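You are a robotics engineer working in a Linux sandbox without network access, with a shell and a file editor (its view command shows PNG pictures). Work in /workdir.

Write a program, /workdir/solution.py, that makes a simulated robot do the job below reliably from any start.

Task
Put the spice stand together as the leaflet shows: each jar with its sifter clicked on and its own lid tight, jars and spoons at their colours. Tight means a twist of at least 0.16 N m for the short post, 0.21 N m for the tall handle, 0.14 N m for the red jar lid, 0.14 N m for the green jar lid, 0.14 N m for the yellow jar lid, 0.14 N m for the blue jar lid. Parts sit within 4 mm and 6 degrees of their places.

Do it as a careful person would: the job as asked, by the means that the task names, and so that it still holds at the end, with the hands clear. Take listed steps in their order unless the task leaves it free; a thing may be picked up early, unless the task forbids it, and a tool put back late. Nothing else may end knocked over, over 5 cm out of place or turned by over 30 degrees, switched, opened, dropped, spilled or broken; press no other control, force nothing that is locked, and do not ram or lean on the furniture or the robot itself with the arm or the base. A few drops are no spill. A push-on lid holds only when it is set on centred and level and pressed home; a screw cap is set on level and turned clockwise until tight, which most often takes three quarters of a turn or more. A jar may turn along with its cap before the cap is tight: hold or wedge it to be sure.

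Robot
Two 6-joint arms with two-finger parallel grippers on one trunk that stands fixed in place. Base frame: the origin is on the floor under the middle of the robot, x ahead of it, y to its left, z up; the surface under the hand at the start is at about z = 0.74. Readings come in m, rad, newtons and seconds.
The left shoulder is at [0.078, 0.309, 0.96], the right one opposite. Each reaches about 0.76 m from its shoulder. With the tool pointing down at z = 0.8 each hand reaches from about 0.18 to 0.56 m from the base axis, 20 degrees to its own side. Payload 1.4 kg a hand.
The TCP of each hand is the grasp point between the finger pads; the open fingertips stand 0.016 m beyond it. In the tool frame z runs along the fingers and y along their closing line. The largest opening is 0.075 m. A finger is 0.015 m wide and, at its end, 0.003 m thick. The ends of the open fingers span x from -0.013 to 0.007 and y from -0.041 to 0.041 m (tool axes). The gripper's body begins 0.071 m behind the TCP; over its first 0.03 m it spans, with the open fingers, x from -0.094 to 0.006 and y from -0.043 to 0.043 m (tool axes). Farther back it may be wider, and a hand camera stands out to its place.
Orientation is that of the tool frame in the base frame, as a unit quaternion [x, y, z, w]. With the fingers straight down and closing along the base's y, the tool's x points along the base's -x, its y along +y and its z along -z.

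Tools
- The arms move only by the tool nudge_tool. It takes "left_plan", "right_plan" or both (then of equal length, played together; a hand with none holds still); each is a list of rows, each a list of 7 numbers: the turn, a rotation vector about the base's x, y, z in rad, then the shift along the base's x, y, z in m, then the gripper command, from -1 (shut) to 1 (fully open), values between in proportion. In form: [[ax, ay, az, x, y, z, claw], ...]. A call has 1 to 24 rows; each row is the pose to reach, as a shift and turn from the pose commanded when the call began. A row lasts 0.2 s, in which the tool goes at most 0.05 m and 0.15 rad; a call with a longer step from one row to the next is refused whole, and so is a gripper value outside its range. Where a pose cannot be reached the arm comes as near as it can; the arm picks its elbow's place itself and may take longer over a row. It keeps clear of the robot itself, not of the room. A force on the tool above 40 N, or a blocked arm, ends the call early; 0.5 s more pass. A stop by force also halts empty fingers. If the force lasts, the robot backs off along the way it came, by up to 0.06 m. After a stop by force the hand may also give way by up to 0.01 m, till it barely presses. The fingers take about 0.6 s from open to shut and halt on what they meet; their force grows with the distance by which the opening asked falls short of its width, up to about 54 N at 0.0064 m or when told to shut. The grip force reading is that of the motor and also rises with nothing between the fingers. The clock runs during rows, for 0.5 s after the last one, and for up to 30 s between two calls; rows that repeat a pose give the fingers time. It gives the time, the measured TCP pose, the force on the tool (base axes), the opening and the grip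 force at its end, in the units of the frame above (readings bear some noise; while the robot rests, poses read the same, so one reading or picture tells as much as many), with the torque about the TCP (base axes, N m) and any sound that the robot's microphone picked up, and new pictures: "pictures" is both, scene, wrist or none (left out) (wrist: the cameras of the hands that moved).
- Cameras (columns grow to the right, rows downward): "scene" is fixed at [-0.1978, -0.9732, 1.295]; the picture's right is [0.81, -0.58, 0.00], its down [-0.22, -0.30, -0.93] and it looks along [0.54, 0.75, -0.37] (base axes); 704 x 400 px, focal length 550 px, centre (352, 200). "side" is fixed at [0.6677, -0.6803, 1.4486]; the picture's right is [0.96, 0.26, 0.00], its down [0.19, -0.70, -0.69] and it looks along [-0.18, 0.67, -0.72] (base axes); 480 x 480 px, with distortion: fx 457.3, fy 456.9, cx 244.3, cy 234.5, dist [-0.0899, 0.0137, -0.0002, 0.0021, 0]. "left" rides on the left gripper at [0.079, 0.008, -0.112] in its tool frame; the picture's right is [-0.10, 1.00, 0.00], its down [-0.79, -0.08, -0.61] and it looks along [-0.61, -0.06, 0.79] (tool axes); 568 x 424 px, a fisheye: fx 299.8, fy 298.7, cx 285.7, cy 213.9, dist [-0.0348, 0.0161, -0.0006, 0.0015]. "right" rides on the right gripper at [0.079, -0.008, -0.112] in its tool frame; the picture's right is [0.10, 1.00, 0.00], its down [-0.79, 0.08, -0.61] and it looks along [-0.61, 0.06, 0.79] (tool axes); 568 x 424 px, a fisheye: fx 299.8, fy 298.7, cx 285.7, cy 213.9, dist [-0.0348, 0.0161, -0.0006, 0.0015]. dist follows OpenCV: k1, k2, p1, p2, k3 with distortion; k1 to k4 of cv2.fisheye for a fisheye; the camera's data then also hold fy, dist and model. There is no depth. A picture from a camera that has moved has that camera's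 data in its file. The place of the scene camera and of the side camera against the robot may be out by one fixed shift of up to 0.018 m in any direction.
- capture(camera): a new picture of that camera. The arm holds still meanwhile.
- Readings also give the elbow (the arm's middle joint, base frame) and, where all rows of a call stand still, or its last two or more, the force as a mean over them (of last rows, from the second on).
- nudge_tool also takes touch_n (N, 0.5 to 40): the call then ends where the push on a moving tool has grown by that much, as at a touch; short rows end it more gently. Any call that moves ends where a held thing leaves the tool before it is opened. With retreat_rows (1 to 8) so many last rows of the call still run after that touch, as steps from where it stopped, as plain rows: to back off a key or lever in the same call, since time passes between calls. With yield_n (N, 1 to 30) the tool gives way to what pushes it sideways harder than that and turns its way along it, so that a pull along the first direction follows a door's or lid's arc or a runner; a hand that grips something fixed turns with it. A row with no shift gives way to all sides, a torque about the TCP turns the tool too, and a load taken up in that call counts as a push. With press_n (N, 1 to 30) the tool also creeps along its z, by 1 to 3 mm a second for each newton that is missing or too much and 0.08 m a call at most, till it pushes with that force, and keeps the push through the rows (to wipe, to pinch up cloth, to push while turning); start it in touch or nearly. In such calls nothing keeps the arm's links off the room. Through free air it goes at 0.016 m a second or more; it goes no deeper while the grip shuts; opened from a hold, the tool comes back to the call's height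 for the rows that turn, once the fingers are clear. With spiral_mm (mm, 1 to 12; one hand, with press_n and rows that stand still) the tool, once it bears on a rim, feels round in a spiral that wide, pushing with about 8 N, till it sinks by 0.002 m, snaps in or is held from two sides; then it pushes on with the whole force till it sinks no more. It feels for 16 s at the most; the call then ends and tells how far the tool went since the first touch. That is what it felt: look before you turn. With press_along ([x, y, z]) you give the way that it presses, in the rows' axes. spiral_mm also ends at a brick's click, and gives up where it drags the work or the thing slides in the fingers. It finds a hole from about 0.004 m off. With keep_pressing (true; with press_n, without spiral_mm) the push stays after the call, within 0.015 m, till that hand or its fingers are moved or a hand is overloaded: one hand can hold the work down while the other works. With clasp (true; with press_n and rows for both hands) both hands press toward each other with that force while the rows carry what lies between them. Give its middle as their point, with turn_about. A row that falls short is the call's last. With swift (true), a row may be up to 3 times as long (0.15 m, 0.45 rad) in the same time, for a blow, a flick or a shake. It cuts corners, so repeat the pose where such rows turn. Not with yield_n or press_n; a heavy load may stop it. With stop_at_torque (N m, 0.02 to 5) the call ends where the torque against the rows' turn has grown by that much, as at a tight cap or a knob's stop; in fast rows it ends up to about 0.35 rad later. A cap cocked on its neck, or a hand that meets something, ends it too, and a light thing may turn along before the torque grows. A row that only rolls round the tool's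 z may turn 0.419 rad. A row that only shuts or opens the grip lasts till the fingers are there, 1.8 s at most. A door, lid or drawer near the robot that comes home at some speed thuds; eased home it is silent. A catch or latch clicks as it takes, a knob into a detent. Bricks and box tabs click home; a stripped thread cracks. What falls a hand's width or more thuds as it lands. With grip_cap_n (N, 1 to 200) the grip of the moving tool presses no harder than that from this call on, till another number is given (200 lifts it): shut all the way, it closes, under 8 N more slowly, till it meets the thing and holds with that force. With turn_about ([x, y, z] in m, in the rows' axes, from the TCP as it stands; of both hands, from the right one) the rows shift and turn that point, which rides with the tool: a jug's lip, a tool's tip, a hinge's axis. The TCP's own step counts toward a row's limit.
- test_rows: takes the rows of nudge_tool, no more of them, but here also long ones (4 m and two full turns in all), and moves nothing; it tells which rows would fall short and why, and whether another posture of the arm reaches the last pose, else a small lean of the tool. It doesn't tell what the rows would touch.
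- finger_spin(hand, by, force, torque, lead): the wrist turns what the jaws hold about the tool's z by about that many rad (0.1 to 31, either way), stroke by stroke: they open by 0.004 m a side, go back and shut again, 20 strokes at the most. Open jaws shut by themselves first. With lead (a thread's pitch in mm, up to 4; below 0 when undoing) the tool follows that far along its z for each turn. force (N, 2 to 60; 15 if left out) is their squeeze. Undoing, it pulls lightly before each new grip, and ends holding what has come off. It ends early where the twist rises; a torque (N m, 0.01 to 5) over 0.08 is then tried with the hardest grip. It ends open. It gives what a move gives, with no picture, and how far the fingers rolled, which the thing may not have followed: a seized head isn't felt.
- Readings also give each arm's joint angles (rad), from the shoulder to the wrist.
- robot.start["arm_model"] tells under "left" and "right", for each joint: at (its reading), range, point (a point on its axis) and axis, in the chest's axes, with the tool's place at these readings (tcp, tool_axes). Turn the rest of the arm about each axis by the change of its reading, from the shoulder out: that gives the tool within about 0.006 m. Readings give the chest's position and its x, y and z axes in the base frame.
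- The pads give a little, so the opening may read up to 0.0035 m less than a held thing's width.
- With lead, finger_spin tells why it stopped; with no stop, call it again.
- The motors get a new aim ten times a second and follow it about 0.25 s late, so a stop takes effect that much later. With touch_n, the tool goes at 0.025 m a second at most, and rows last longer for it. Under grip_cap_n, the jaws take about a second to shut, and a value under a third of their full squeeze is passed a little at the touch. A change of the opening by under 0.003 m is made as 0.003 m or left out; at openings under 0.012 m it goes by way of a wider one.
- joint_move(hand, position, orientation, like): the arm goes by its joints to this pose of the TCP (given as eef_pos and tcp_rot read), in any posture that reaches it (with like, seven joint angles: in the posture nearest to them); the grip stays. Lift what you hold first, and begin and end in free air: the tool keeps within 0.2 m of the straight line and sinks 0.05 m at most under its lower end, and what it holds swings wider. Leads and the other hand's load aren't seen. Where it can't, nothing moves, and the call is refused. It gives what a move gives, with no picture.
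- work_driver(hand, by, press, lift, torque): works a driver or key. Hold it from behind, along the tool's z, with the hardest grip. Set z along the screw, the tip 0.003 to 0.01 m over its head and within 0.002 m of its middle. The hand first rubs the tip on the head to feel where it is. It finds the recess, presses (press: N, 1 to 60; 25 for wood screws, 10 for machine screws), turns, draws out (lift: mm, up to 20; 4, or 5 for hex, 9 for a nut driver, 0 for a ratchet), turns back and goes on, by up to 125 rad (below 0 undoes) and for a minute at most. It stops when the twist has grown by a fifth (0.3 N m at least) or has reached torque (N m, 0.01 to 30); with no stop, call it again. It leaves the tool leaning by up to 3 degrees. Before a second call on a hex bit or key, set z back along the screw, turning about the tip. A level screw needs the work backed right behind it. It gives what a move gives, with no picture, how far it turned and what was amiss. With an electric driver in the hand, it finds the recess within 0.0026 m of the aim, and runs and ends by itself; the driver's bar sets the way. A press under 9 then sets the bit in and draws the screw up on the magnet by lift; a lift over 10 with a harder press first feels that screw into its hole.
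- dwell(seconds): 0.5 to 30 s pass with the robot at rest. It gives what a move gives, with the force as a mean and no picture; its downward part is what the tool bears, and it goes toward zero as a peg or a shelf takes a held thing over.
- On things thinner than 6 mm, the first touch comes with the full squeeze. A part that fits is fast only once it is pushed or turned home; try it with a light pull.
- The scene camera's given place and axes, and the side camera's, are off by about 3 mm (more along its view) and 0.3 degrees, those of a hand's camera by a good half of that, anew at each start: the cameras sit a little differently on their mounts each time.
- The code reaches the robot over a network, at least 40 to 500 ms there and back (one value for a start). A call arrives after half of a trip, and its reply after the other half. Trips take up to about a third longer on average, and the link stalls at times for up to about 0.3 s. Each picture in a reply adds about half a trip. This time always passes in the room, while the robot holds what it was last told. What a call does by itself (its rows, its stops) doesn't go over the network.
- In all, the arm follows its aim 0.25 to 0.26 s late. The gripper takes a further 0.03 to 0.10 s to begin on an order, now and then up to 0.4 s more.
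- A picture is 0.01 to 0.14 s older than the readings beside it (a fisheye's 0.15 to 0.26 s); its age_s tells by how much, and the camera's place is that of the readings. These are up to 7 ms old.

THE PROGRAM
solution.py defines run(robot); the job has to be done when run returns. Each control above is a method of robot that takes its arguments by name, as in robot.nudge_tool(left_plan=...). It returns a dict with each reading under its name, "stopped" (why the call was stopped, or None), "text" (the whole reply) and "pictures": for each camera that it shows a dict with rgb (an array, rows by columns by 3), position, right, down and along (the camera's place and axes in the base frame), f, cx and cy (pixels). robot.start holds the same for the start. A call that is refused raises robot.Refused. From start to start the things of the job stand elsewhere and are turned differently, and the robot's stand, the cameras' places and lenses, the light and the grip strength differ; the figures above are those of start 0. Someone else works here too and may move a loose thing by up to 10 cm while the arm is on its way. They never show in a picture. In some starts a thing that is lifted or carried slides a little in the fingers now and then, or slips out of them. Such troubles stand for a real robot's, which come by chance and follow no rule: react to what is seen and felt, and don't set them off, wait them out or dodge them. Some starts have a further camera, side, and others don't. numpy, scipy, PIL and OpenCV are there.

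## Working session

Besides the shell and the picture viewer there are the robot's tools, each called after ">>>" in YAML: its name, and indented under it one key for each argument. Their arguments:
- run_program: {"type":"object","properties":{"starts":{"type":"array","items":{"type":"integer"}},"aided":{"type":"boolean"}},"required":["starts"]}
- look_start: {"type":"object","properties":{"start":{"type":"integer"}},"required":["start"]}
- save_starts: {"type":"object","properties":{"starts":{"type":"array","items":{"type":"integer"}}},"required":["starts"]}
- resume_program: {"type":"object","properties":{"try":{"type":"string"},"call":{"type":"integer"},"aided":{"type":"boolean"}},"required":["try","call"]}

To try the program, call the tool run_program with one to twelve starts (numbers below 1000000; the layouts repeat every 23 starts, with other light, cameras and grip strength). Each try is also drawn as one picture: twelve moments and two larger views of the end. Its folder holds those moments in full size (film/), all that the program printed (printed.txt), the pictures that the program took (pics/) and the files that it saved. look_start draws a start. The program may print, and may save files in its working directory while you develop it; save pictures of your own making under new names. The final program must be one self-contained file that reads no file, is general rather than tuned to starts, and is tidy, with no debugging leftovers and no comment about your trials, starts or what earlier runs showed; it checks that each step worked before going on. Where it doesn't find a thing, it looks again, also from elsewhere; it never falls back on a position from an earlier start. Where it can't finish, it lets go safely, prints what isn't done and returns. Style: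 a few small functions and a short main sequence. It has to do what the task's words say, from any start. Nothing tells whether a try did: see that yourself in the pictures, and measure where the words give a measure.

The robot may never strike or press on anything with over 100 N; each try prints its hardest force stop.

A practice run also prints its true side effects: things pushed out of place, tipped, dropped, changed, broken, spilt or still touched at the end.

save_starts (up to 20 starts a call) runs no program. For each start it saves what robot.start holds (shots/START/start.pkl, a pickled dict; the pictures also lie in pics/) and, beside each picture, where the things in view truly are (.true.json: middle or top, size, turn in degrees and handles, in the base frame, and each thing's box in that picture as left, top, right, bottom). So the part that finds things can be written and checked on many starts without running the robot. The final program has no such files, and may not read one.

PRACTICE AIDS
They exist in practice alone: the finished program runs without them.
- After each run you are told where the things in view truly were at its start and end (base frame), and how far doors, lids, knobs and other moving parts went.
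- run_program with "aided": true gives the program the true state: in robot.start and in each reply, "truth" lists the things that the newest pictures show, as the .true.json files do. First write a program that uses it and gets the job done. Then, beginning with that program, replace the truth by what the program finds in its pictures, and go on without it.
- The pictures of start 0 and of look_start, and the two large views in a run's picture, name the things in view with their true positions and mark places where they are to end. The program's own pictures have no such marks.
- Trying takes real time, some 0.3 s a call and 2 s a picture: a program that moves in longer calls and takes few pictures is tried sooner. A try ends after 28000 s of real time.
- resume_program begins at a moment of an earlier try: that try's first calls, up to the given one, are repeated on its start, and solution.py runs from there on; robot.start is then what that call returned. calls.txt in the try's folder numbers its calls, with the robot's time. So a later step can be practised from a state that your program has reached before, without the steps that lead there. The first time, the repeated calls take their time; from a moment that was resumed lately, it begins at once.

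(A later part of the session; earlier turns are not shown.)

```bash
cd /workdir && sed -n 1130,1660p solution.py
```

```text
        around = np.where(self.hull[:, 0] > 0.35, slope, np.maximum(slope, height[..., None] - 0.045)).min(-1)
        room = np.minimum(np.where(beyond.max(-1) > 0, around, 1), height) - radii
        return np.minimum(room.min(-1), own_gap(arm.side, centres, radii))

    @staticmethod
    def part_gaps(parts, centres, radii):
        """How far balls keep from each of the parts, up to 25 mm."""
        gaps = np.full((*centres.shape[:-2], len(parts)), 0.025)
        low, high = centres.min(-2) - 0.07, centres.max(-2) + 0.07
        for k, part in enumerate(parts):
            close = ((low < part.middle + part.reach) & (high > part.middle - part.reach)).all(-1)
            points = centres[close]
            near = norm(points - part.middle) < part.reach + radii + 0.025
            gap = np.full(near.shape, np.inf)
            gap[near] = part.distance(points[near])
            gaps[close, k] = np.minimum((gap - radii).min(-1), 0.025)
        return gaps

    @staticmethod
    def balls(arm, q, opening):
        """Centres and radii of the arm and its load."""
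        centres, radii = arm_balls(arm.side, q, opening)
        if not arm.load:
            return centres, radii
        skin = apply(fk(arm.side, q) @ arm.load.local, arm.load.shape.skin)
        return np.concatenate([centres, skin], -2), np.r_[radii, np.zeros(skin.shape[-2])]

    def gap(self, arm, q, opening):
        """How far the arm and its load keep from everything."""
        centres, radii = self.balls(arm, q, opening)
        gaps = self.part_gaps([part for part in self.scene.known if part is not arm.load], centres, radii)
        return np.min([self.fixed_gap(arm, centres, radii), aim_gap(arm, q, opening), gaps.min(-1, initial=1)], 0)

    def depth(self, arm, q):
        """How far the arm or its load reaches down under the SKY."""
        centres, radii = self.balls(arm, q, OPEN)
        return np.maximum(SKY - (centres[..., 2] - radii).min(-1), 0)

    def shortfall(self, arm, tools, widths):
        """How far back from these tool poses the hand has to stay for its open fingers to clear the table."""
        tips = hand_balls(arm.side, widths + 2 * PLAY)[..., np.r_[0:3, len(FINGER):len(FINGER) + 3], :]
        low = (apply(tools, tips[..., :3])[..., 2] - tips[..., 3]).min(-1) - self.scene.table.pose[2, 3]
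        return np.maximum(1 * MM - low, 0) / np.maximum(-tools[..., 2, 2], 0.2)

    def rate(self, arm, part, tools, widths, rise, clearing=5, press=0, leeway=0):
        """The cost of having the hand on a part at these tool poses; each loose part in the way adds to it."""
        ways = np.stack([tools, tools @ shift(-0.025 * Z), tools @ shift(-0.06 * Z), shift(rise * Z) @ tools], 1)
        q, spare = ik(arm.side, ways)
        others = [other for other in self.scene.known if other is not part] + self.ghosts
        costs = np.full(len(tools), np.inf)
        ok = np.flatnonzero(spare.min(1) > 0.07 - 13 * leeway)
        ok = ok[self.fixed_gap(arm, *arm_balls(arm.side, q[ok, 0], widths[ok])) > -0.3 * MM - leeway]
        for way, force in ((0, 0), (2, 0), (0, press))[:3 if press else 2]:
            ok = ok[aim_gap(arm, q[ok, way], widths[ok] + 2 * PLAY * (not force), force) > -leeway]
        centres, radii = arm_balls(arm.side, q[ok], widths[ok, None] + 2 * PLAY)
        body = slice(2 * len(FINGER), None)
        fixed = self.fixed_gap(arm, centres[..., body, :], radii[body]).min(1)
        gaps = self.part_gaps(others, centres, radii).min(1)
        blocked = (gaps < 0.5 * MM - leeway) & np.array([other.loose for other in others], bool)
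        least = np.minimum(fixed, np.where(blocked, 1, gaps).min(1, initial=1))
        costs[ok] = (np.where(least > 0.5 * MM - leeway, 0, np.inf) + np.maximum(1 - least / 0.008, 0) ** 2
                     + np.where(blocked, clearing, 0).sum(1) + 6 * np.maximum(0.3 - spare[ok].min(1), 0)
                     + 0.8 * (1 + tools[ok, 2, 2]) + 3 * tools[ok, 2, 1] ** 2
                     + (self.shortfall(arm, tools[ok], widths[ok]) / (3 * MM)) ** 2)
        return costs

    def holds(self, part, pose, rise=0.03, clearing=5, use=None, press=0):
        """The cost of each arm, grip and spin on a part at this pose."""
        ways = grips(part.kind, part.colour, use)
        own = ways.costs
        if part.spins(pose) and part.parent is not part.holder:
            own = np.broadcast_to(own.min(1, keepdims=True), own.shape)
        costs = np.full((2, *own.shape), np.inf)
        grip, spin = np.nonzero(np.isfinite(own))
        for k, arm in enumerate(self.scene.arms):
            tools = pose @ ways.tools[grip, spin]
            costs[k, grip, spin] = self.rate(arm, part, tools, ways.widths[grip], rise, clearing, press)
        others = [other for other in self.scene.known if other is not part]
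        skin = apply(pose, part.shape.skin)
        crowding = 1 - self.part_gaps(others, skin[None], np.zeros(len(skin))).min(initial=0.025) / 0.025
        return costs + own / 2 + crowding + self.whim * self.random.random((2, len(own), 1))

    def stroke(self, part, use=None, spans=range(2, 16)):
        """The hold that best works a seated part, and the clockwise angle by which it can turn it at a time."""
        ways = grips(part.kind, part.colour, use)
        costs = self.holds(part, part.pose, 0.005, np.inf, use, PRESSES[part.kind]) + 8 * (1 + ways.tools[..., 2, 2])
        costs[:, ways.widths < ways.widths.max()] = np.inf
        worst = np.maximum.accumulate([np.roll(costs, step, 2) for step in range(16)])
        total = np.array([worst[span] + 20 / max(span, 1) for span in spans])
        span, k, grip, spin = np.unravel_index(total.argmin(), total.shape)
        arm = self.scene.arms[k]
        return Stroke(arm, ways.tools[grip, spin], ways.widths[grip], spans[span] * 15 * DEG, total.min())

    def swivel(self, part):
        """The hold that best takes a spoon as it leans in its socket and turns it outward, and the angle by which
        it can turn it."""
        tools, widths = pinches(part.colour)
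        angles = np.linspace(0, part.skew, int(abs(part.skew) / (12 * DEG)) + 2)
        upright = shift(part.place[:3, 3]) @ about(Z, np.angle(complex(*part.pose[:2, 0])) + angles)
        poses = (np.array([part.pose, *upright])[:, None] @ tools).reshape(-1, 4, 4)
        costs = np.array([self.rate(arm, part, poses, np.resize(widths, len(poses)), 0.005, np.inf, 0, MM)
                          for arm in self.scene.arms]).reshape(2, -1, len(tools))
        costs[:, 0] = np.minimum(costs[:, 0], 9)
        left = np.abs(angles - part.skew)[:, None]
        total = np.maximum.accumulate(costs, 1)[:, 1:] + 3 * (left > 0) + 2 * left
        total += 4 * (1 + tools[:, 2, 2]) + 4.5 * (widths > widths.min())
        total[:, 0] = np.inf
        total += self.whim * self.random.random((2, 1, len(tools)))
        k, step, grip = np.unravel_index(total.argmin(), total.shape)
        return Stroke(self.scene.arms[k], tools[grip], widths[grip], angles[step], total.min())

    def facings(self):
        """The turns of the plate on its post that best let the hands work at all lids and sockets,
        even if the stand turns along clockwise as the handle gets tight."""
        model = Planner(Scene(self.scene.arms))
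        scene, model.hull, yaws, costs = model.scene, self.hull, circle(24)[:6], []
        scene.put(scene.base, self.scene.post.pose @ inv(scene.post.seat), self.scene.table, np.zeros(6))
        for yaw in yaws:
            scene.plate.seat = shift(POST_TOP * Z) @ about(Z, yaw)
            for part in sum(scene.steps[:-1], []):
                scene.put(part, part.place, part.holder, np.zeros(6))
            works = [model.stroke(lid).cost for lid in scene.lids]
            works += [2 * model.holds(spoon, spoon.place @ shift(FITS["spoon"].rest * Z), 0.06, np.inf).min()
                      for spoon in scene.spoons]
            costs.append(np.minimum(works, 50).sum())
        costs = sum(weight * np.roll(costs, step) for step, weight in enumerate((0.2, 1, 0.4, 0.15), -1))
        return yaws[np.argsort(costs), None] + circle(4)

    def fit(self, part):
        """How a part goes into its seat. Where no hand can follow a spoon down between the jars,
        it is let go as soon as its socket guides it."""
        fit = FITS[part.kind]
        if part.kind != "spoon":
            return fit
        cost = self.holds(part, part.place @ shift(fit.rest * Z), 0.06).min()
        return fit if cost < 3.3 else fit._replace(rest=38 * MM, slack=6 * MM)

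    def hemmed(self, part, pose):
        """Whether no hand could take a part from here once the stand is built."""
        stand = Part("stand")
        stand.parent, self.ghosts = self.scene.base, [stand]
        cost = self.holds(part, pose).min()
        self.ghosts = []
        return cost == np.inf

    def room(self, part, avoid):
        """How far each point of the GRID keeps from the other parts, the circles to avoid and the patch's borders."""
        free = (outside(self.hull, GRID).max(-1) < 0.02).astype(np.uint8)
        for other in self.scene.known:
            if other is not part:
                cv2.fillConvexPoly(free, cv2.convexHull(cells(apply(other.pose, other.shape.skin))), 0)
        for centre, radius in [*avoid, *self.taboo]:
            cv2.circle(free, cells(centre).tolist(), int(radius / CELL), 0, -1)
        return CELL * cv2.distanceTransform(free, cv2.DIST_L2, 5)

    def spots(self, part, avoid, count=5, turns=6):
        """Poses in which a part could wait on the table: the roomiest few for each way to stand or lie."""
        room, poses = np.minimum(self.room(part, avoid) - part.radius, 0.06), []
        awkward = 0.4 * np.maximum(np.abs(remoteness(GRID) - 0.4) - 0.06, 0)
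        rests = [part.rest(False)] * (part.kind != "spoon")
        if part.long or part.lying:
            rests += [about(Z, yaw) @ part.rest(True) for yaw in circle(turns) + 0.2 + self.whim]
        for rest in rests:
            axis = apply(rest, np.outer(np.linspace(0, part.height, 5), Z))[:, :2]
            least = np.min([np.roll(room, steps, (0, 1)) for steps in np.rint(-axis / CELL).astype(int)], 0)
            merit = np.where(least > 0.01, least - awkward, -1)
            for _ in range(count):
                if merit.max() > -1:
                    point = GRID.reshape(-1, 3)[merit.argmax()]
                    merit[around(point, 0.06)] = -1
                    poses.append(self.scene.table.spot(point) @ rest)
        return poses

    def route(self, part, goals, rise, avoid):
        """The cheapest chain of picks and set-downs that brings a part to one of the goals."""
        def node(pose, rise=0.03):
            costs = self.holds(part, pose, rise)
            puts = costs + ways.blind if pose[2, 2] > 0.7 else costs
            return pose, costs, puts.min(2, keepdims=True) if part.spins(pose) else puts

        def cost(chain):
            return sum(3 + (a[1] + b[2]).min() for a, b in zip(chain, chain[1:]))

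        def cheapest(chains):
            return min(chains, key=cost)

        ways, moves = grips(part.kind, part.colour), []
        rolls = np.arange(3 if part.round and part.lying else 1) * 5 * DEG
        first = min(map(node, part.pose @ about(Z, rolls)), key=lambda start: start[1].min())
        ends = [node(goal, rise) for goal in goals]
        chain = cheapest([[first, end] for end in ends])
        for excess, count, turns in ((6.5, 5, 6), (20, 12, 12)):
            if cost(chain) > excess + first[1].min() + min(end[2].min() for end in ends):
                stops = [stop for stop in map(node, self.spots(part, avoid, count, turns)) if stop[1].min() < np.inf]
                tails = [cheapest([[stop, end] for end in ends]) for stop in stops]
                tails += [cheapest([[stop, *tail] for tail in tails]) for stop in stops]
                chain = cheapest([chain] + [[first, *tail] for tail in tails])
        if not np.isfinite(cost(chain)):
            return []
        for a, b in zip(chain, chain[1:]):
            arm, grip, spin = np.unravel_index((a[1] + b[2]).argmin(), a[1].shape)
            last = b[1][arm, grip].argmin() if part.spins(b[0]) else spin
            tools = np.stack([a[0] @ ways.tools[grip, spin], b[0] @ ways.tools[grip, last]])
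            moves.append((Move(self.scene.arms[arm], part, grip, inv(part.pose) @ tools[0], b[0]), tools))
        return moves

    def clearing(self, blocker, avoid, depth):
        """The next move that takes a part out of the way."""
        spots = self.spots(blocker, avoid, 4 if blocker.lying else 6) if depth < 2 else []
        spots = [spot for spot in spots if not self.hemmed(blocker, spot)] or spots
        return self.next_move(blocker, spots, 0.03, avoid, depth + 1) if spots else None

    def unblock(self, moves, rise, avoid, depth, room=0.5 * MM):
        """The first of these moves, or, where a part is in their way, the move that clears it."""
        base, blockers = self.scene.base, []
        avoid = [*avoid, (base.middle, base.radius + 0.022)]
        for move, tools in moves:
            arm, part = move.arm, move.part
            others = [other for other in self.scene.known if other is not part and other.loose]
            width = 0 if move.grip is None else grips(part.kind, part.colour).widths[move.grip] + 2 * PLAY
            ways = [tools, shift(rise * Z) @ tools, tools @ shift(-0.025 * Z), tools @ shift(-0.06 * Z)]
            q = ik(arm.side, np.vstack(ways))[0]
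            gaps = self.part_gaps(others, *arm_balls(arm.side, q, width)).min(0)
            skin = apply(move.goal, part.shape.skin)
            blockers += [other for other, gap in zip(others, gaps) if min(gap, other.distance(skin).min()) < room]
            centres, radii = arm_balls(arm.side, q, OPEN)
            avoid += [(c, r) for row in centres for c, r in zip(row, radii) if c[2] - r < SKY]
            avoid.append((apply(move.goal, part.height / 2 * Z), part.reach))
        return self.clearing(blockers[0], avoid, depth) if blockers else moves[0][0]

    def next_move(self, part, goals, rise, avoid=(), depth=0):
        """The first move on a part's way to one of the goals: its own, or that of a part in the way."""
        base = self.scene.base
        if moves := self.route(part, goals, rise, [*avoid, (base.middle, base.radius + 0.022)]):
            return self.unblock(moves, rise, avoid, depth)
        return self.pull(part) if remoteness(part.middle) > 0.55 and part.kind not in ("jar", "plate") else None

    def berth(self):
        """The next move that brings the base within easy reach: its own, or that of a part in its way."""
        base, others = self.scene.base, [part for part in self.scene.known if part is not self.scene.base]
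        points = GRID[::3, ::3].reshape(-1, 3)
        inside = outside(self.hull, points).max(-1) < -0.06
        points = points[inside & (remoteness(points) < 0.44) & (points[:, 0] > 0.375)]
        steps = (points - base.middle) * [1, 1, 0]
< truncated lines 245-263 >
...    reach so far, they bear on its top beyond the middle, for a stroke that keeps them on it even if they slide."""
        yaw, pitch, roll, over = (a.ravel() * scale for scale, a in zip((DEG, DEG, DEG, MM), np.meshgrid(
            [-15, 0, 15], [35, 45, 55, 62, 67, 72], [-105, -90, -60, 0, 60, 90, 105], [-16, -9, -2, 6])))
        height, radius, _ = np.array(min(GRIPS[part.kind][0], key=lambda place: place[2])) * MM
        top = apply(part.pose, height * Z) + radius * Z if part.lying else apply(part.pose, part.height * Z)
        beyond, shanks = np.maximum(radius + over, 4 * MM), np.flatnonzero(hand_balls(0, 0)[:, 2] == -6 * MM)
        others, best, least = [other for other in self.scene.known if other is not part], None, 90
        for arm in self.scene.arms:
            back = unit((shoulder(arm.side) - part.middle) * [1, 1, 0])
            spots = top + 0.003 * Z - np.outer(beyond, back)
            steps = shift(np.outer(1.6 * beyond if part.lying else beyond + 0.45 * radius, back))
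            tools = tool_pose(spots, np.arctan2(-back[1], -back[0]) + yaw, pitch, roll) @ shift(-14.5 * MM * Z)
            ways = np.stack([tools, shift(0.015 * Z) @ tools, steps @ tools], 1)
            q, spare = ik(arm.side, ways)
            centres, radii = arm_balls(arm.side, q, 0)
            slant = (centres[:, 0, :, 2] - radii)[:, shanks].min(1) - top[2]
            blocked = self.part_gaps(others, centres, radii).min(1) < 0.008
            costs = (blocked @ [2 if other.loose else 99 for other in others] + 10 * np.maximum(0.2 - spare.min(1), 0)
                     + np.abs(yaw) - 60 * slant + 2.5 * (over < 0) + 0.03 / beyond
                     + self.whim * self.random.random(len(yaw)))
            costs[(spare.min(1) < 0.05) | (np.minimum(self.fixed_gap(arm, centres, radii).min(1), slant) < 0.002)] = 99
            if costs.min() < least:
                k, least = costs.argmin(), costs.min()
                best = Move(arm, part, None, inv(part.pose) @ tools[k], steps[k] @ part.pose), ways[k]
        return best and self.unblock([best], 0.015, [], 0, 0.008)

    def vantages(self, part, count, arms=None):
        """Arms and tool poses that show a part closely, each from another side."""
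        yaw, pitch, roll, back = (a.ravel() for a in np.meshgrid(
            [-0.6, 0, 0.6], [0, 0.35, 0.7, 1.0], [-1.6, -0.8, 0, 0.8, 1.6], [0.09, 0.12, 0.15, 0.19, 0.23]))
        options = []
        for arm in arms or [arm for arm in self.scene.arms if not arm.load]:
            heading = np.arctan2(*(part.middle - shoulder(arm.side))[1::-1])
            tools = tool_pose(part.middle, heading + yaw, pitch, roll) @ shift(np.outer(-back, Z))
            q, spare = ik(arm.side, tools)
            q = q[spare > 0.12]
            for tool in fk(arm.side, q[(self.gap(arm, q, OPEN) > 0.02) & (self.depth(arm, q) == 0)]):
                eye = apply(tool, EYE)
                covered = hidden(apply(part.pose, part.shape.skin), eye, self.scene.rods(but=part)).mean()
                options.append([norm(eye - part.middle) / 0.08 + 6 * covered, unit(eye - part.middle), arm, tool])
        chosen = []
        while options and len(chosen) < count:
            _, sight, *place = min(options, key=lambda option: option[0])
            chosen.append(place)
            for option in options:
                option[0] += 4 * max(option[1] @ sight, 0) ** 2
        return chosen

    def descent(self, arm, tool):
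        """Heights over a pose from which to look on the way down: first from the SKY, then from the pose."""
        rises = np.arange(0.02, self.depth(arm, ik(arm.side, tool)[0]) + 0.015, 0.01)
        q, spare = ik(arm.side, shift(np.outer(rises, Z)) @ tool)
        clear = self.gap(arm, q, arm.gap if arm.load else arm.opening) > 0.008
        return [*rises[(spare > 0.07) & clear][-1:], 0]


class Way:
    """A way for an arm to the joint angles in end that leads over or round everything, and keeps a jar upright."""

    def __init__(self, planner, arm, end):
        self.planner, self.arm, self.ends = planner, arm, np.array([arm.joints, end])
        self.opening = arm.gap if arm.load else arm.opening
        self.jar = arm.load and arm.load.kind == "jar" and not arm.load.lying
        self.tools, self.rooms = fk(arm.side, self.ends), planner.gap(arm, self.ends, self.opening)
        self.limits = LIMITS.T + [[0.06, 0.06, 0.36, 0.06, 0.06, 0.06], [-0.06] * 6]
        self.clearance = 0.018

    def solve(self, tools):
        return np.clip(ik(self.arm.side, tools)[0], *self.limits)

    def tilts(self, tools):
        """The turns that would set the held jar upright."""
        axes = (tools @ self.arm.load.local)[..., :3, 2]
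        return unit(np.cross(axes, Z)) * np.arccos(np.minimum(axes[..., 2:], 1))

    def level(self, q):
        """The nearest joint angles that tilt the jar no more than it is tilted at the ends."""
        if not self.jar:
            return q
        tools = fk(self.arm.side, q)
        tilts = self.tilts(tools)
        excess = unit(tilts) * np.maximum(norm(tilts) - norm(self.tilts(self.tools)).max(), 0)[..., None]
        return self.solve(frame(turn(excess) @ tools[..., :3, :3], tools[..., :3, 3]))

    def leg(self, a, b):
        rows = int(stride(*fk(self.arm.side, np.array([a, b]))) / (0.55 if self.arm.load else 0.72) + 1)
        return np.vstack([a, self.level(np.linspace(a, b, 2 * rows + 1)[1:-1]), b])

    def free(self, *corners):
        """Whether the arm keeps its distance along these corners; near an end it keeps what it has there."""
        path = np.vstack([self.leg(a, b) for a, b in zip(corners, corners[1:])])
        tools = fk(self.arm.side, path)
        if self.jar and (norm(self.tilts(tools)).max() > norm(self.tilts(self.tools)).max() + 15 * DEG
                         or stride(tools[:-1], tools[1:]).max() > 1):
            return False
        gone = np.array([stride(end, tools) for end in self.tools])
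        needed = np.minimum(self.clearance, (self.rooms[:, None] + self.clearance / 3 * gone).min(0) - 0.002)
        return (self.planner.gap(self.arm, path, self.opening) >= needed).all()

    def hop(self):
        """The lowest free way that goes up, across and down, if need be by the arm's own side."""
        A, B = self.tools
        across = stride(shift((B - A)[2, 3] * Z) @ A, B) > 1
        ups, downs = np.array([0, 0.03, 0.06, 0.1, 0.15]) + across * self.planner.depth(self.arm, self.ends)[:, None]
        aside = tool_pose([0.33, 0.2 * self.arm.side, 1.04], -0.35 * self.arm.side, 0.3)
        for via in ([], [aside]):
            for up, down in sorted(((a, b) for a in ups for b in downs), key=sum):
                tools = [shift(up * Z) @ A] * int(up > 0) + via + [shift(down * Z) @ B] * int(down > 0)
                if self.free(*(corners := [self.ends[0], *map(self.solve, tools), self.ends[1]])):
                    return corners
        return None

    def wander(self):
        """Grows a tree of free legs from each end, till the two can be joined."""
        random, trees = self.planner.random, [[[q]] for q in self.ends]
        bounds = np.clip([self.ends.min(0) - 0.6, self.ends.max(0) + 0.6], *self.limits)
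        for k in range(800):
            aim, own = random.uniform(*bounds), k % 2
            branch = min(trees[own], key=lambda b: norm(b[-1] - aim))
            branch = [*branch, self.level(branch[-1] + random.uniform(0.08, 0.6) * unit(aim - branch[-1]))]
            if self.free(*branch[-2:]):
                trees[own].append(branch)
                mate = min(trees[1 - own], key=lambda b: norm(b[-1] - branch[-1]))
                if self.free(branch[-1], mate[-1]):
                    return self.shorten(mate + branch[::-1] if own else branch + mate[::-1])
        return None

    def shorten(self, corners):
        k = next((k for k in range(len(corners) - 1, 1, -1) if self.free(corners[0], corners[k])), 1)
        return corners[:1] + self.shorten(corners[k:]) if len(corners) > 1 else corners

    def path(self):
        for self.clearance, search in zip((0.018, 0.012, 0.015, 0.006), (self.hop, self.hop, self.wander, self.wander)):
            if corners := search():
                return np.vstack([self.leg(a, b)[::2] for a, b in zip(corners, corners[1:])])[1:]
        raise Trouble(f"no free way for the {self.arm.hand} arm")


# ---------------------------------------------------------------- looking and handling

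PARK = (0.24, 0.34, 1.0, 0, 0, 0)       # x, y to the arm's own side, z, heading from outward, pitch, roll
LOOKOUTS = [(0.28, 0.20, 1.00, 0, 0, 0), (0.38, 0.29, 1.02, 0, 0.35, 0.5), (0.48, 0.22, 1.00, 0, 0.55, -0.4),
            (0.48, 0.08, 0.99, 0, 0.5, 0.3), (0.37, 0.03, 0.98, -0.5, 0.35, -0.3), (0.27, 0.06, 0.99, 0, 0.05, 0.9),
            (0.38, 0.16, 0.97, 1.0, 0.35, 0), (0.38, 0.16, 0.97, -0.8, 0.3, -0.6)]


def lookout(arm, x, y, z, yaw, pitch, roll):
    heading = np.arctan2(y - 0.3, x - 0.06) + yaw
    return tool_pose([x, arm.side * y, z], arm.side * heading, pitch, arm.side * roll)


class Cell:
    """The two arms, what they know of the table, and what they can do on it."""

    def __init__(self, robot):
        self.robot, self.arms = robot, [Arm(robot, hand) for hand in ("left", "right")]
        self.scene = Scene(self.arms)
        self.planner = Planner(self.scene)
        self.core, self.tours = self.planner.hull, 0
        self.suspects, self.fresh, self.stale, self.upset = set(), set(), False, False

    def tour(self):
        """Pictures of the table from both hands, each time from somewhat different places."""
        views = []
        for arm in self.arms:
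            for place in [] if arm.load else LOOKOUTS:
                whim = self.planner.random.uniform(-1, 1, 6) * [0.03, 0.03, 0.01, 0.2, 0.05, 0.3] * (self.tours > 0)
                pose = lookout(arm, *(place + whim))
                q, spare = ik(arm.side, pose)
                if spare > 0.05 and self.planner.gap(arm, q[None], OPEN)[0] > 0.015:
                    self.travel(arm, pose)
                    views.append(arm.picture())
        self.tours += 1
        return views

    def survey(self):
        """Looks the table over, calibrates the arms and finds the parts."""
        scene, planner = self.scene, self.planner
        for arm in self.arms:
            arm.reset()
        views = self.tour()
        scene.calibrate(views)
        for count in (10, 18, 20):
            for part in scene.all[:count]:
                if part.lost:
                    self.find(part, views)
            for view in views:
                scene.absorb(view)
            if not scene.known:
                raise Trouble("no part is in sight")
            planner.hull = patch(scene.known)
            self.core = patch([part for part in scene.known if part.round])
        if scene.plate.found:
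            planner.taboo.append((scene.plate.middle, 0.1))
        for _ in range(3):
            if any(part.lost for part in scene.all if part.kind not in ("spoon", "sifter")):
                self.search()

    def search(self):
        """Looks the table over again for parts that are missing, have moved, or have not been seen clearly."""
        self.stale = False
        views = self.tour()
        shares = {part: 0 for part in self.scene.all if part.lost and part.parent not in (None, *self.arms)}
        for part in shares:
            part.lost = False
        for view in views:
            for part, share in self.scene.absorb(view).items():
                shares[part] = max(share, shares.get(part, 0))
        for part in self.scene.known:
            part.lost = shares.get(part, 1) < 0.5 and not part.seated
        for part in self.scene.all:
            if part.vague and all(part is not arm.load for arm in self.arms):
                self.find(part, views)

    def find(self, part, views):
        """Finds a part in the pictures, unless an earlier find was clearer. A mounted plate stands for the base."""
        if part.wooden:
            return self.find_wooden(part, views)
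        scene = self.scene
        sought = scene.plate if part is scene.base and scene.plate.seated else part
        evidence, pose = scene.find(sought, views, outside(self.planner.hull, GRID).max(-1) < 0.13)
        if sought is not part:
            pose = pose @ inv(sought.pose) @ part.pose
            pose = scene.table.spot(pose[:3, 3], rotvec(pose)[2])
        if evidence > max(part.evidence * (not part.lost), 0.27) or (part.lost and not part.socketed):
            scene.put(part, pose, scene.table, sigma(4, 3, 3, 3) if part.kind == "plate" else sigma(0.2, 4, 3, 0.2))
            part.evidence, part.lost = evidence, evidence < (0.5 if part.kind == "sifter" else 0.27)

    def find_wooden(self, part, views):
        """Wood is hard to tell from the table: looks closely at one likely place after another, the old one first."""
        scene, old, ruled_out, views = self.scene, (part.parent, part.local), [], list(views)
        areas = [outside(self.core, GRID).max(-1) < 0.13] * 5 + [outside(self.planner.hull, GRID).max(-1) < 0.05] * 2
        if part.parent not in (None, *self.arms):
            areas = [around(part.middle, 0.13)] * 2 + areas[2:]
        if part.parent is scene.table and self.examine(part, scene.settled(part, part.pose), views):
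            return
        for area in areas:
            for place in ruled_out:
                area = area & ~around(place, 0.025)
            _, pose = scene.find(part, views, area, ruled_out)
            if self.examine(part, pose, views):
                return
            ruled_out.append(apply(pose, part.height / 2 * Z))
        part.parent, part.local = old

    def close_views(self, part):
        """Pictures of a part from three sides. They are taken in for all else, while this part counts as lost."""
        views = []
        for arm, tool in self.planner.vantages(part, 3):
            self.travel(arm, tool)
            views.append(arm.picture())
        part.lost = True
        for view in views:
            self.notice(view)
        return views

    def examine(self, part, pose, views):
        """Whether close pictures, which are added to the views, show a wooden part at about this place."""
        scene = self.scene
        scene.put(part, pose, scene.table, sigma(0.2, 6, 8, 0.2))
        middle, close = shift(part.middle), self.close_views(part)
        views += close
        poses = [pose, middle @ about(Z, np.pi) @ inv(middle) @ pose,
                 scene.find(part, close, around(middle[:3, 3], 0.03))[1]]
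        pose = scene.best_fit(part, poses, close, (sigma(0, 6, 8, 0), sigma(0, 2, 2, 0)))
        scene.put(part, scene.settled(part, pose), scene.table, sigma(0.2, 4, 3, 0.2))
        support = sum(scene.absorb(view, part).get(part, 0.42) - 0.52 for view in close)
        part.evidence, part.lost = 1, support <= 0 or scene.overlaps(part, part.pose)
        return not part.lost
```

```bash
cd /workdir && sed -n 1660,2000p solution.py
```

```text
        return not part.lost

    def parking(self, arm):
        """The pose in which a hand waits; its load keeps its tilt."""
        pose = lookout(arm, *PARK)
        if not arm.load:
            return pose
        spots = shift(pose[:3, 3] + np.outer([0.03, 0.09, 0.15], X))
        poses = (spots[:, None] @ SPINS @ frame(arm.pose[:3, :3])).reshape(-1, 4, 4)
        q, spare = ik(arm.side, poses)
        unfit = (spare < 0.1) | (self.planner.gap(arm, q, arm.gap) < 0.02)
        return poses[(norm(q - ik(arm.side, pose)[0]) + 99 * unfit).argmin()]

    def travel(self, arm, pose):
        """Takes a hand to a pose by a free way, with the other arm out of it."""
        for other in self.arms:
            if other is not arm and stride(other.pose, parked := self.parking(other)) > 1 + bool(other.load):
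                other.drive(Way(self.planner, other, ik(other.side, parked)[0]).path())
        arm.drive(Way(self.planner, arm, ik(arm.side, pose)[0]).path())

    def notice(self, view, first=None):
        """Takes in a picture, and notes loose parts that seem gone."""
        support = self.scene.absorb(view, first)
        gone = {part for part, share in support.items() if share < 0.25 and part.parent is self.scene.table
                and norm(part.middle - view.tool[:3, 3]) < (0.35 if part.kind in ("jar", "base") else 0.15)}
        self.stale |= not gone <= self.suspects
        self.suspects |= gone
        self.fresh |= support.keys()
        return support

    def look(self, arm, part, unseen=0):
        """Takes a picture. Gives the share of this part's edges that are where they should be."""
        if arm.load:
            self.scene.loosen(arm.load, np.array([0.15, 0.3, 0.15, 0.3, 0.1, 0.3]) * np.repeat([DEG, MM], 3), arm.pose)
        return self.notice(arm.picture(), part).get(part, unseen)

    def inspect(self, part, good=lambda: True):
        """Looks at a part from up to three sides, till it is seen well. Gives the best share of its edges found."""
        seen = 0
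        for arm, tool in self.planner.vantages(part, 3):
            self.travel(arm, tool)
            if part.seated:
                self.scene.jostle(part)
            seen = max(seen, share := self.look(arm, part))
            if share >= 0.5 and good():
                break
        return seen

    def watch(self, arm, pose):
        """Looks for each loose jar that could have been moved to where the hand is going."""
        centres, radii = arm_balls(arm.side, ik(arm.side, pose)[0], OPEN)
        low = centres[centres[:, 2] - radii < SKY - 0.01]
        for jar in self.scene.jars if len(low) and getattr(arm.load, "kind", None) != "jar" else []:
            if jar.found and jar.loose and jar not in self.fresh and jar.distance(low).min() < 0.11:
                for _, tool in self.planner.vantages(jar, 1, [arm]):
                    self.travel(arm, tool)
                    self.look(arm, jar)

    def descend(self, arm, part, pose):
        """Comes down to the pose that the function gives, once a look from above has shown that all is as it was."""
        seen, self.fresh = 0, set()
        for rise in self.planner.descent(arm, pose()):
            self.travel(arm, shift(rise * Z) @ pose())
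            seen = self.check_load(arm) if arm.load else self.look(arm, part)
            if rise:
                self.watch(arm, pose() @ shift(0.03 * Z))
            if self.stale:
                raise Trouble("something has been moved")
        return seen

    def opening(self, arm, part, tool, width):
        """The widest useful opening that keeps the fingers off the neighbours."""
        others = [other for other in self.scene.known if other is not part]
        q = ik(arm.side, tool @ shift(np.outer([0, -0.02, -0.04], Z)))[0]
        for play in (0.012, 0.008):
            gaps = self.planner.part_gaps(others, *arm_balls(arm.side, q, min(width + 2 * play, OPEN)))
            if gaps.min() > 3 * MM and aim_gap(arm, q, width + 2 * play).min() > 0:
                return min(width + 2 * play, OPEN)
        return width + 2 * PLAY

    def reach_for(self, arm, part, tool, width):
        """Brings the open fingers round a part, looking at it on the way. Where the closing line slants,
        they narrow step by step to stay over the table, and close gently, the upper one first."""
        arm.opening = self.opening(arm, part, part.pose @ tool, width)
        for inspected in (False, True):
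            seen = self.descend(arm, part, lambda: part.pose @ tool @ shift(-0.06 * Z))
            arm.glide(part.pose @ tool @ shift(-0.02 * Z))
            if self.look(arm, part, seen) >= 0.36 or inspected:
                break
            arm.glide(arm.pose @ shift(-0.04 * Z))
            if self.inspect(part) < 0.36:
                part.lost = not part.seated
                raise Trouble(f"the {part.name} is not where it was")
        pose = part.pose @ tool
        short, slant = pose @ shift(-self.planner.shortfall(arm, pose, width) * Z), pose[2, 1]
        if abs(slant) < 0.15:
            arm.settle(short, within=1.3 * MM)
            return
        arm.settle(pose @ shift(-0.02 * Z), within=2 * MM)
        arm.jaws(width + 2 * PLAY)
        arm.settle(short @ shift(-0.003 * Z), within=1.3 * MM)
        self.look(arm, part)
        arm.jaws(width + 1.2 * PLAY)
        arm.settle(part.pose @ tool @ shift(-np.sign(slant) * MM * Y), within=1.3 * MM)
        arm.jaws(0, 6)

    def pick(self, move):
        """Takes a part and lifts it."""
        arm, part, scene = move.arm, move.part, self.scene
        ways = grips(part.kind, part.colour)
        width, point = ways.widths[move.grip], ways.points[move.grip]
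        self.reach_for(arm, part, move.tool, width)
        arm.jaws(0, GRIPS[part.kind][3])
        if not -4.5 * MM < arm.gap - width < 3 * MM:
            self.stale = True
            raise Trouble(f"the fingers missed the {part.name}")
        arm.origin, local = part.pose, inv(arm.pose) @ part.pose
        axis, point = local[:3, 2], apply(local, point)
        square = frame(turn(np.cross(axis, unit(axis * [1, 0, 1]))))
        local = shift(point * [1, 0, 1]) @ square @ shift(-point) @ local
        doubt = np.array([0.7, 1, 0.7, 0.8, 0.3, 0.8] if part.round and not part.lying else [1, 2, 1, 1.5, 0.3, 1.5])
        scene.put(part, arm.pose @ local, arm, doubt * np.repeat([DEG, MM], 3), arm.pose @ shift(point))
        if not part.round:
            scene.loosen(part, sigma(0, 5, 0, 0), part.pose @ shift(ways.points[move.grip]))
        arm.load, arm.width, part.seated = part, width, False
        arm.glide(shift(0.03 * Z) @ arm.pose, 0.3)
        self.check_load(arm)

    def check_load(self, arm):
        """Measures how a part sits in the fingers, and notices if it has left them."""
        part = arm.load
        seen = self.look(arm, part, 0.4)
        if arm.gap < arm.width - 5 * MM:
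            arm.load, part.lost, self.stale = None, True, True
            raise Trouble(f"the {part.name} has left the fingers")
        return seen

    def let_go(self, arm, width):
        """Opens the fingers and draws them back."""
        arm.jaws(min(width + 2 * PLAY, OPEN))
        arm.load, arm.bias = None, arm.bias * 0
        arm.glide(arm.pose @ shift(-0.05 * Z), 0.3)

    def spins(self, arm, goal, rise):
        """The tool poses, in the goal's frame, in which the held part could be brought there, and their costs."""
        part = arm.load
        tools = (SPINS if part.spins(goal) else about(Z, np.arange(-1, 2) * 0.1 * (goal[2, 2] > 0.7))) @ inv(part.local)
        costs = self.planner.rate(arm, part, goal @ tools, np.full(len(tools), arm.width), rise, np.inf, 0, 3 * MM)
        return tools, np.minimum(costs, 99)

    def spin_for(self, arm, goal, rise):
        tools, costs = self.spins(arm, goal, rise)
        if costs.min() == 99:
            raise Trouble(f"the {arm.load.name} cannot be put there as it is held")
        return tools[costs.argmin()]

    @staticmethod
    def fitted(arm, tool):
        """The tool pose nearest to this one that puts the held part exactly on the goal's axis."""
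        D = tool @ arm.load.local
        return about(Z, np.arctan2(D[1, 0] - D[0, 1], D[0, 0] + D[1, 1])) @ inv(arm.load.local)

    def set_down(self, arm, goal, over=0):
        """Puts the held part on the table, or lets go of it a little over it."""
        part, scene = arm.load, self.scene
        tool = self.spin_for(arm, shift(over * Z) @ goal, 0.03)
        self.descend(arm, part, lambda: shift((over + 0.03) * Z) @ goal @ self.fitted(arm, tool))
        goal = shift((over + (scene.settled(part, goal) - goal)[2, 3]) * Z) @ goal
        arm.glide(shift(0.004 * Z) @ goal @ self.fitted(arm, tool), 0.3)
        arm.push([shift(-0.001 * Z) @ goal @ self.fitted(arm, tool)], -2.0 * Z)
        arm.relax()
        scene.put(part, scene.settled(part, part.pose), scene.table, sigma(0.2, 5, 3, 0.2))
        self.let_go(arm, arm.width)
        self.stale |= self.look(arm, part) < 0.36

    def draw(self, move, force):
        """Slides a part that the hand grips or bears on along the table, and notes where it should then be."""
        arm, part, start = move.arm, move.part, move.arm.pose
        step = (move.goal - part.pose)[:3, 3] * [1, 1, 0]
        poses = between(start, shift(step) @ start, int(norm(step) / (4 * MM)) + 1)
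        stopped = arm.push(poses, force[0] * unit(step) - force[1] * Z)
        arm.relax()
        gone = shift((arm.pose - start)[:3, 3] * [1, 1, 0])
        self.scene.put(part, gone @ part.pose, self.scene.table, sigma(0.1, 5, 4, 0.1))
        if stopped:
            raise Trouble(f"the {part.name} does not slide")

    def slide_base(self, move):
        """Slides the base by its stud."""
        arm, width = move.arm, grips("base", None).widths[move.grip]
        self.reach_for(arm, move.part, move.tool, width)
        arm.jaws(0, GRIPS["base"][3])
        if abs(arm.gap - width) > 4.5 * MM:
            raise Trouble("the fingers missed the stud of the base")
        self.draw(move, (5, -1))
        self.let_go(arm, width)
        self.stale |= self.look(arm, move.part) < 0.5

    def pull(self, move):
        """Draws a part that is too far off to be gripped nearer with the fingertips."""
        arm, part = move.arm, move.part
        arm.jaws(0, GRIPS["press"][3])
        step = move.goal @ inv(part.pose)
        self.descend(arm, part, lambda: shift(0.015 * Z) @ step @ part.pose @ move.tool)
        for rise in (0.014, 0.009):
            arm.settle(shift(rise * Z) @ part.pose @ move.tool, within=2 * MM)
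            self.look(arm, part)
        arm.push([shift(-0.004 * Z) @ part.pose @ move.tool], -3 * Z, 16 * MM * Z)
        self.draw(move, (1.5, 3))
        arm.glide(shift(0.03 * Z) @ arm.pose)
        arm.jaws(OPEN)
        self.stale |= self.look(arm, part) < 0.5

    def carry_out(self, move):
        """Brings a part to another place on the table."""
        if move.part is self.scene.base:
            self.slide_base(move)
        elif move.grip is None:
            self.pull(move)
        else:
            self.pick(move)
            self.set_down(move.arm, move.goal)


# ---------------------------------------------------------------- joining the parts

Thread = namedtuple("Thread", "tight pitch grip step")      # step: half degrees by which it is twisted on at the end
THREADS = {"post": Thread(0.16, 1.25 * MM, 50, 8), "handle": Thread(0.21, 1.25 * MM, 50, 8),
           "lid": Thread(0.14, 4 * MM, 60, 14)}
SUNFLOWER = polar(np.sqrt(np.arange(16)), 2.4 * np.arange(16))


class Fitter(Cell):
    """Sets parts into their seats, screws them tight and clicks them home."""

    def probe(self, arm, over, spread):
        """Dabs the held part onto its seat at one spot after another, till it goes in."""
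        part = arm.load
        fit, foot, drift, jams = part.fit, part.local[:3, 3], np.zeros(3), 0

        def spot():
            return (inv(part.place) @ part.pose)[:3, 3]

        def bear(spots, shares):
            if arm.push(over(np.array(spots)), np.outer(shares, -fit.push * Z), foot):
                raise Trouble(f"the {part.name} meets something")

        rim = fit.mouth
        for aside in SUNFLOWER * fit.spacing * spread:
            hop = [aside + drift + (rim + rise * MM) * Z for rise in (5, 5, 5, 3.5, 2, 0.5, -1, -2)]
            bear([spot() * [1, 1, 0] + hop[0] * Z, *hop], [0, 0, 0, 0, 0, 0, 0.2, 0.6, 1])
            drift += 0.3 * (aside - spot()) * [1, 1, 0]
            step = 4 * MM
            while spot()[2] < rim - 1.3 * MM:
                rim, level = spot()[2], spot() * [0.5, 0.5, 0]
                bear(level + np.outer(np.linspace(rim, max(rim - step, fit.rest - 2 * MM), 4), Z), np.ones(4))
                step = min(2 * step, 12 * MM)
            rim = spot()[2]
            jams += rim < fit.mouth - 7 * MM
            if rim < fit.rest + fit.slack or jams > 3:
                break
        return rim < fit.rest + fit.slack

    def enter(self, arm):
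        """Lowers the held part into its seat, feeling for it in ever wider circles."""
        part = arm.load
        mouth, rest, slack, _, spacing = part.fit
        tool = self.spin_for(arm, part.place @ shift(rest * Z), mouth - rest + 0.015)

        def over(spot):
            return part.place @ shift(spot) @ self.fitted(arm, tool)

        self.descend(arm, part, lambda: over((mouth + 0.015) * Z))
        for k, spread in enumerate((1, 1.45, 1.9, 1.25)):
            arm.glide(over((mouth + 6 * MM) * Z), 0.3)
            self.check_load(arm)
            arm.settle(over((mouth + 4 * MM) * Z), part.local[:3, 3], 1.2 * MM)
            entered = self.probe(arm, over, spread)
            self.scene.jostle(part)
            seen = self.check_load(arm)
            arm.relax()
            miss = (inv(part.place) @ part.pose)[:3, 3]
            inside = norm(miss[:2]) < 7 * spacing and miss[2] < (rest + slack + mouth) / 2
            if entered and inside and seen >= 0.4 - 0.1 * k:
                return
        raise Trouble(f"the {part.name} does not enter its seat")

    def insert(self, arm):
        """Leaves the held part in its seat. One that slips from the fingers right over it may have fallen in."""
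        part = arm.load
        mouth, rest, slack, *_ = part.fit
        for hand in self.arms:
            hand.snapped = False
        try:
            self.enter(arm)
        except Trouble:
            if arm.gap > arm.width - 5 * MM or norm((inv(part.place) @ part.pose)[:2, 3]) > 0.01:
                raise
        rest *= part.kind != "spoon"
        yaw = about(Z, rotvec(inv(part.place) @ part.pose)[2] * (not part.round))
        self.scene.put(part, part.place @ shift(rest * Z) @ yaw, part.holder, sigma(1.5, 6, 0.6, 2))
        part.seated = True
        self.let_go(arm, arm.width)
        if not (part.socketed or self.sits(arm, part, min(rest + slack + 3 * MM, mouth - 1.5 * MM))):
            part.seated = False
            raise Trouble(f"the {part.name} does not sit in its place")

    def sits(self, arm, part, height):
        """Whether pictures, if need be from several sides, show a part level in its seat and under this height."""
        def good():
            miss = inv(part.seat) @ part.local
            return miss[2, 3] < height and norm(miss[:2, 3]) < 5 * MM and miss[2, 2] > np.cos(6 * DEG)

        seen = self.look(arm, part)
        if seen < 0.5 or not good():
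            self.scene.loosen(part, sigma(1.5, 5, 0.8, 2.5))
            seen = max(seen, self.inspect(part, good))
        if seen < 0.42:
            part.seated, part.lost = False, True
        return part.seated and good()

    def wind(self, arm, part, tool, span, reserve):
        """Turns the gripped part clockwise by up to this angle. Gives the angle reached, and whether the part has
        stood up to the torque that makes it tight: four times with a reserve for the friction in the joints,
        or twice with a large one."""
        (tight, pitch, _, step), press = THREADS[part.kind], PRESSES[part.kind]
        angles = np.arange(0, span + 8 * DEG, 0.5 * DEG)
        sinks = np.minimum(angles * pitch / (2 * np.pi), max((part.local - part.seat)[2, 3], 0))
        path = part.pose @ shift(np.outer(-sinks, Z)) @ about(Z, -angles) @ tool
        point, end = apply(inv(tool), tool[2, 3] * Z), len(path) - 16

        def reached():
            return norm(rotvec(inv(path) @ arm.pose)).argmin()

        def holds():
            strain = 0
            for _ in range(8):
                if strain >= 4 or reached() + step >= len(path):
                    break
                if arm.push(path[[reached() + step]], -press * Z, point):
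                    raise Trouble(f"the {part.name} cannot be turned")
```

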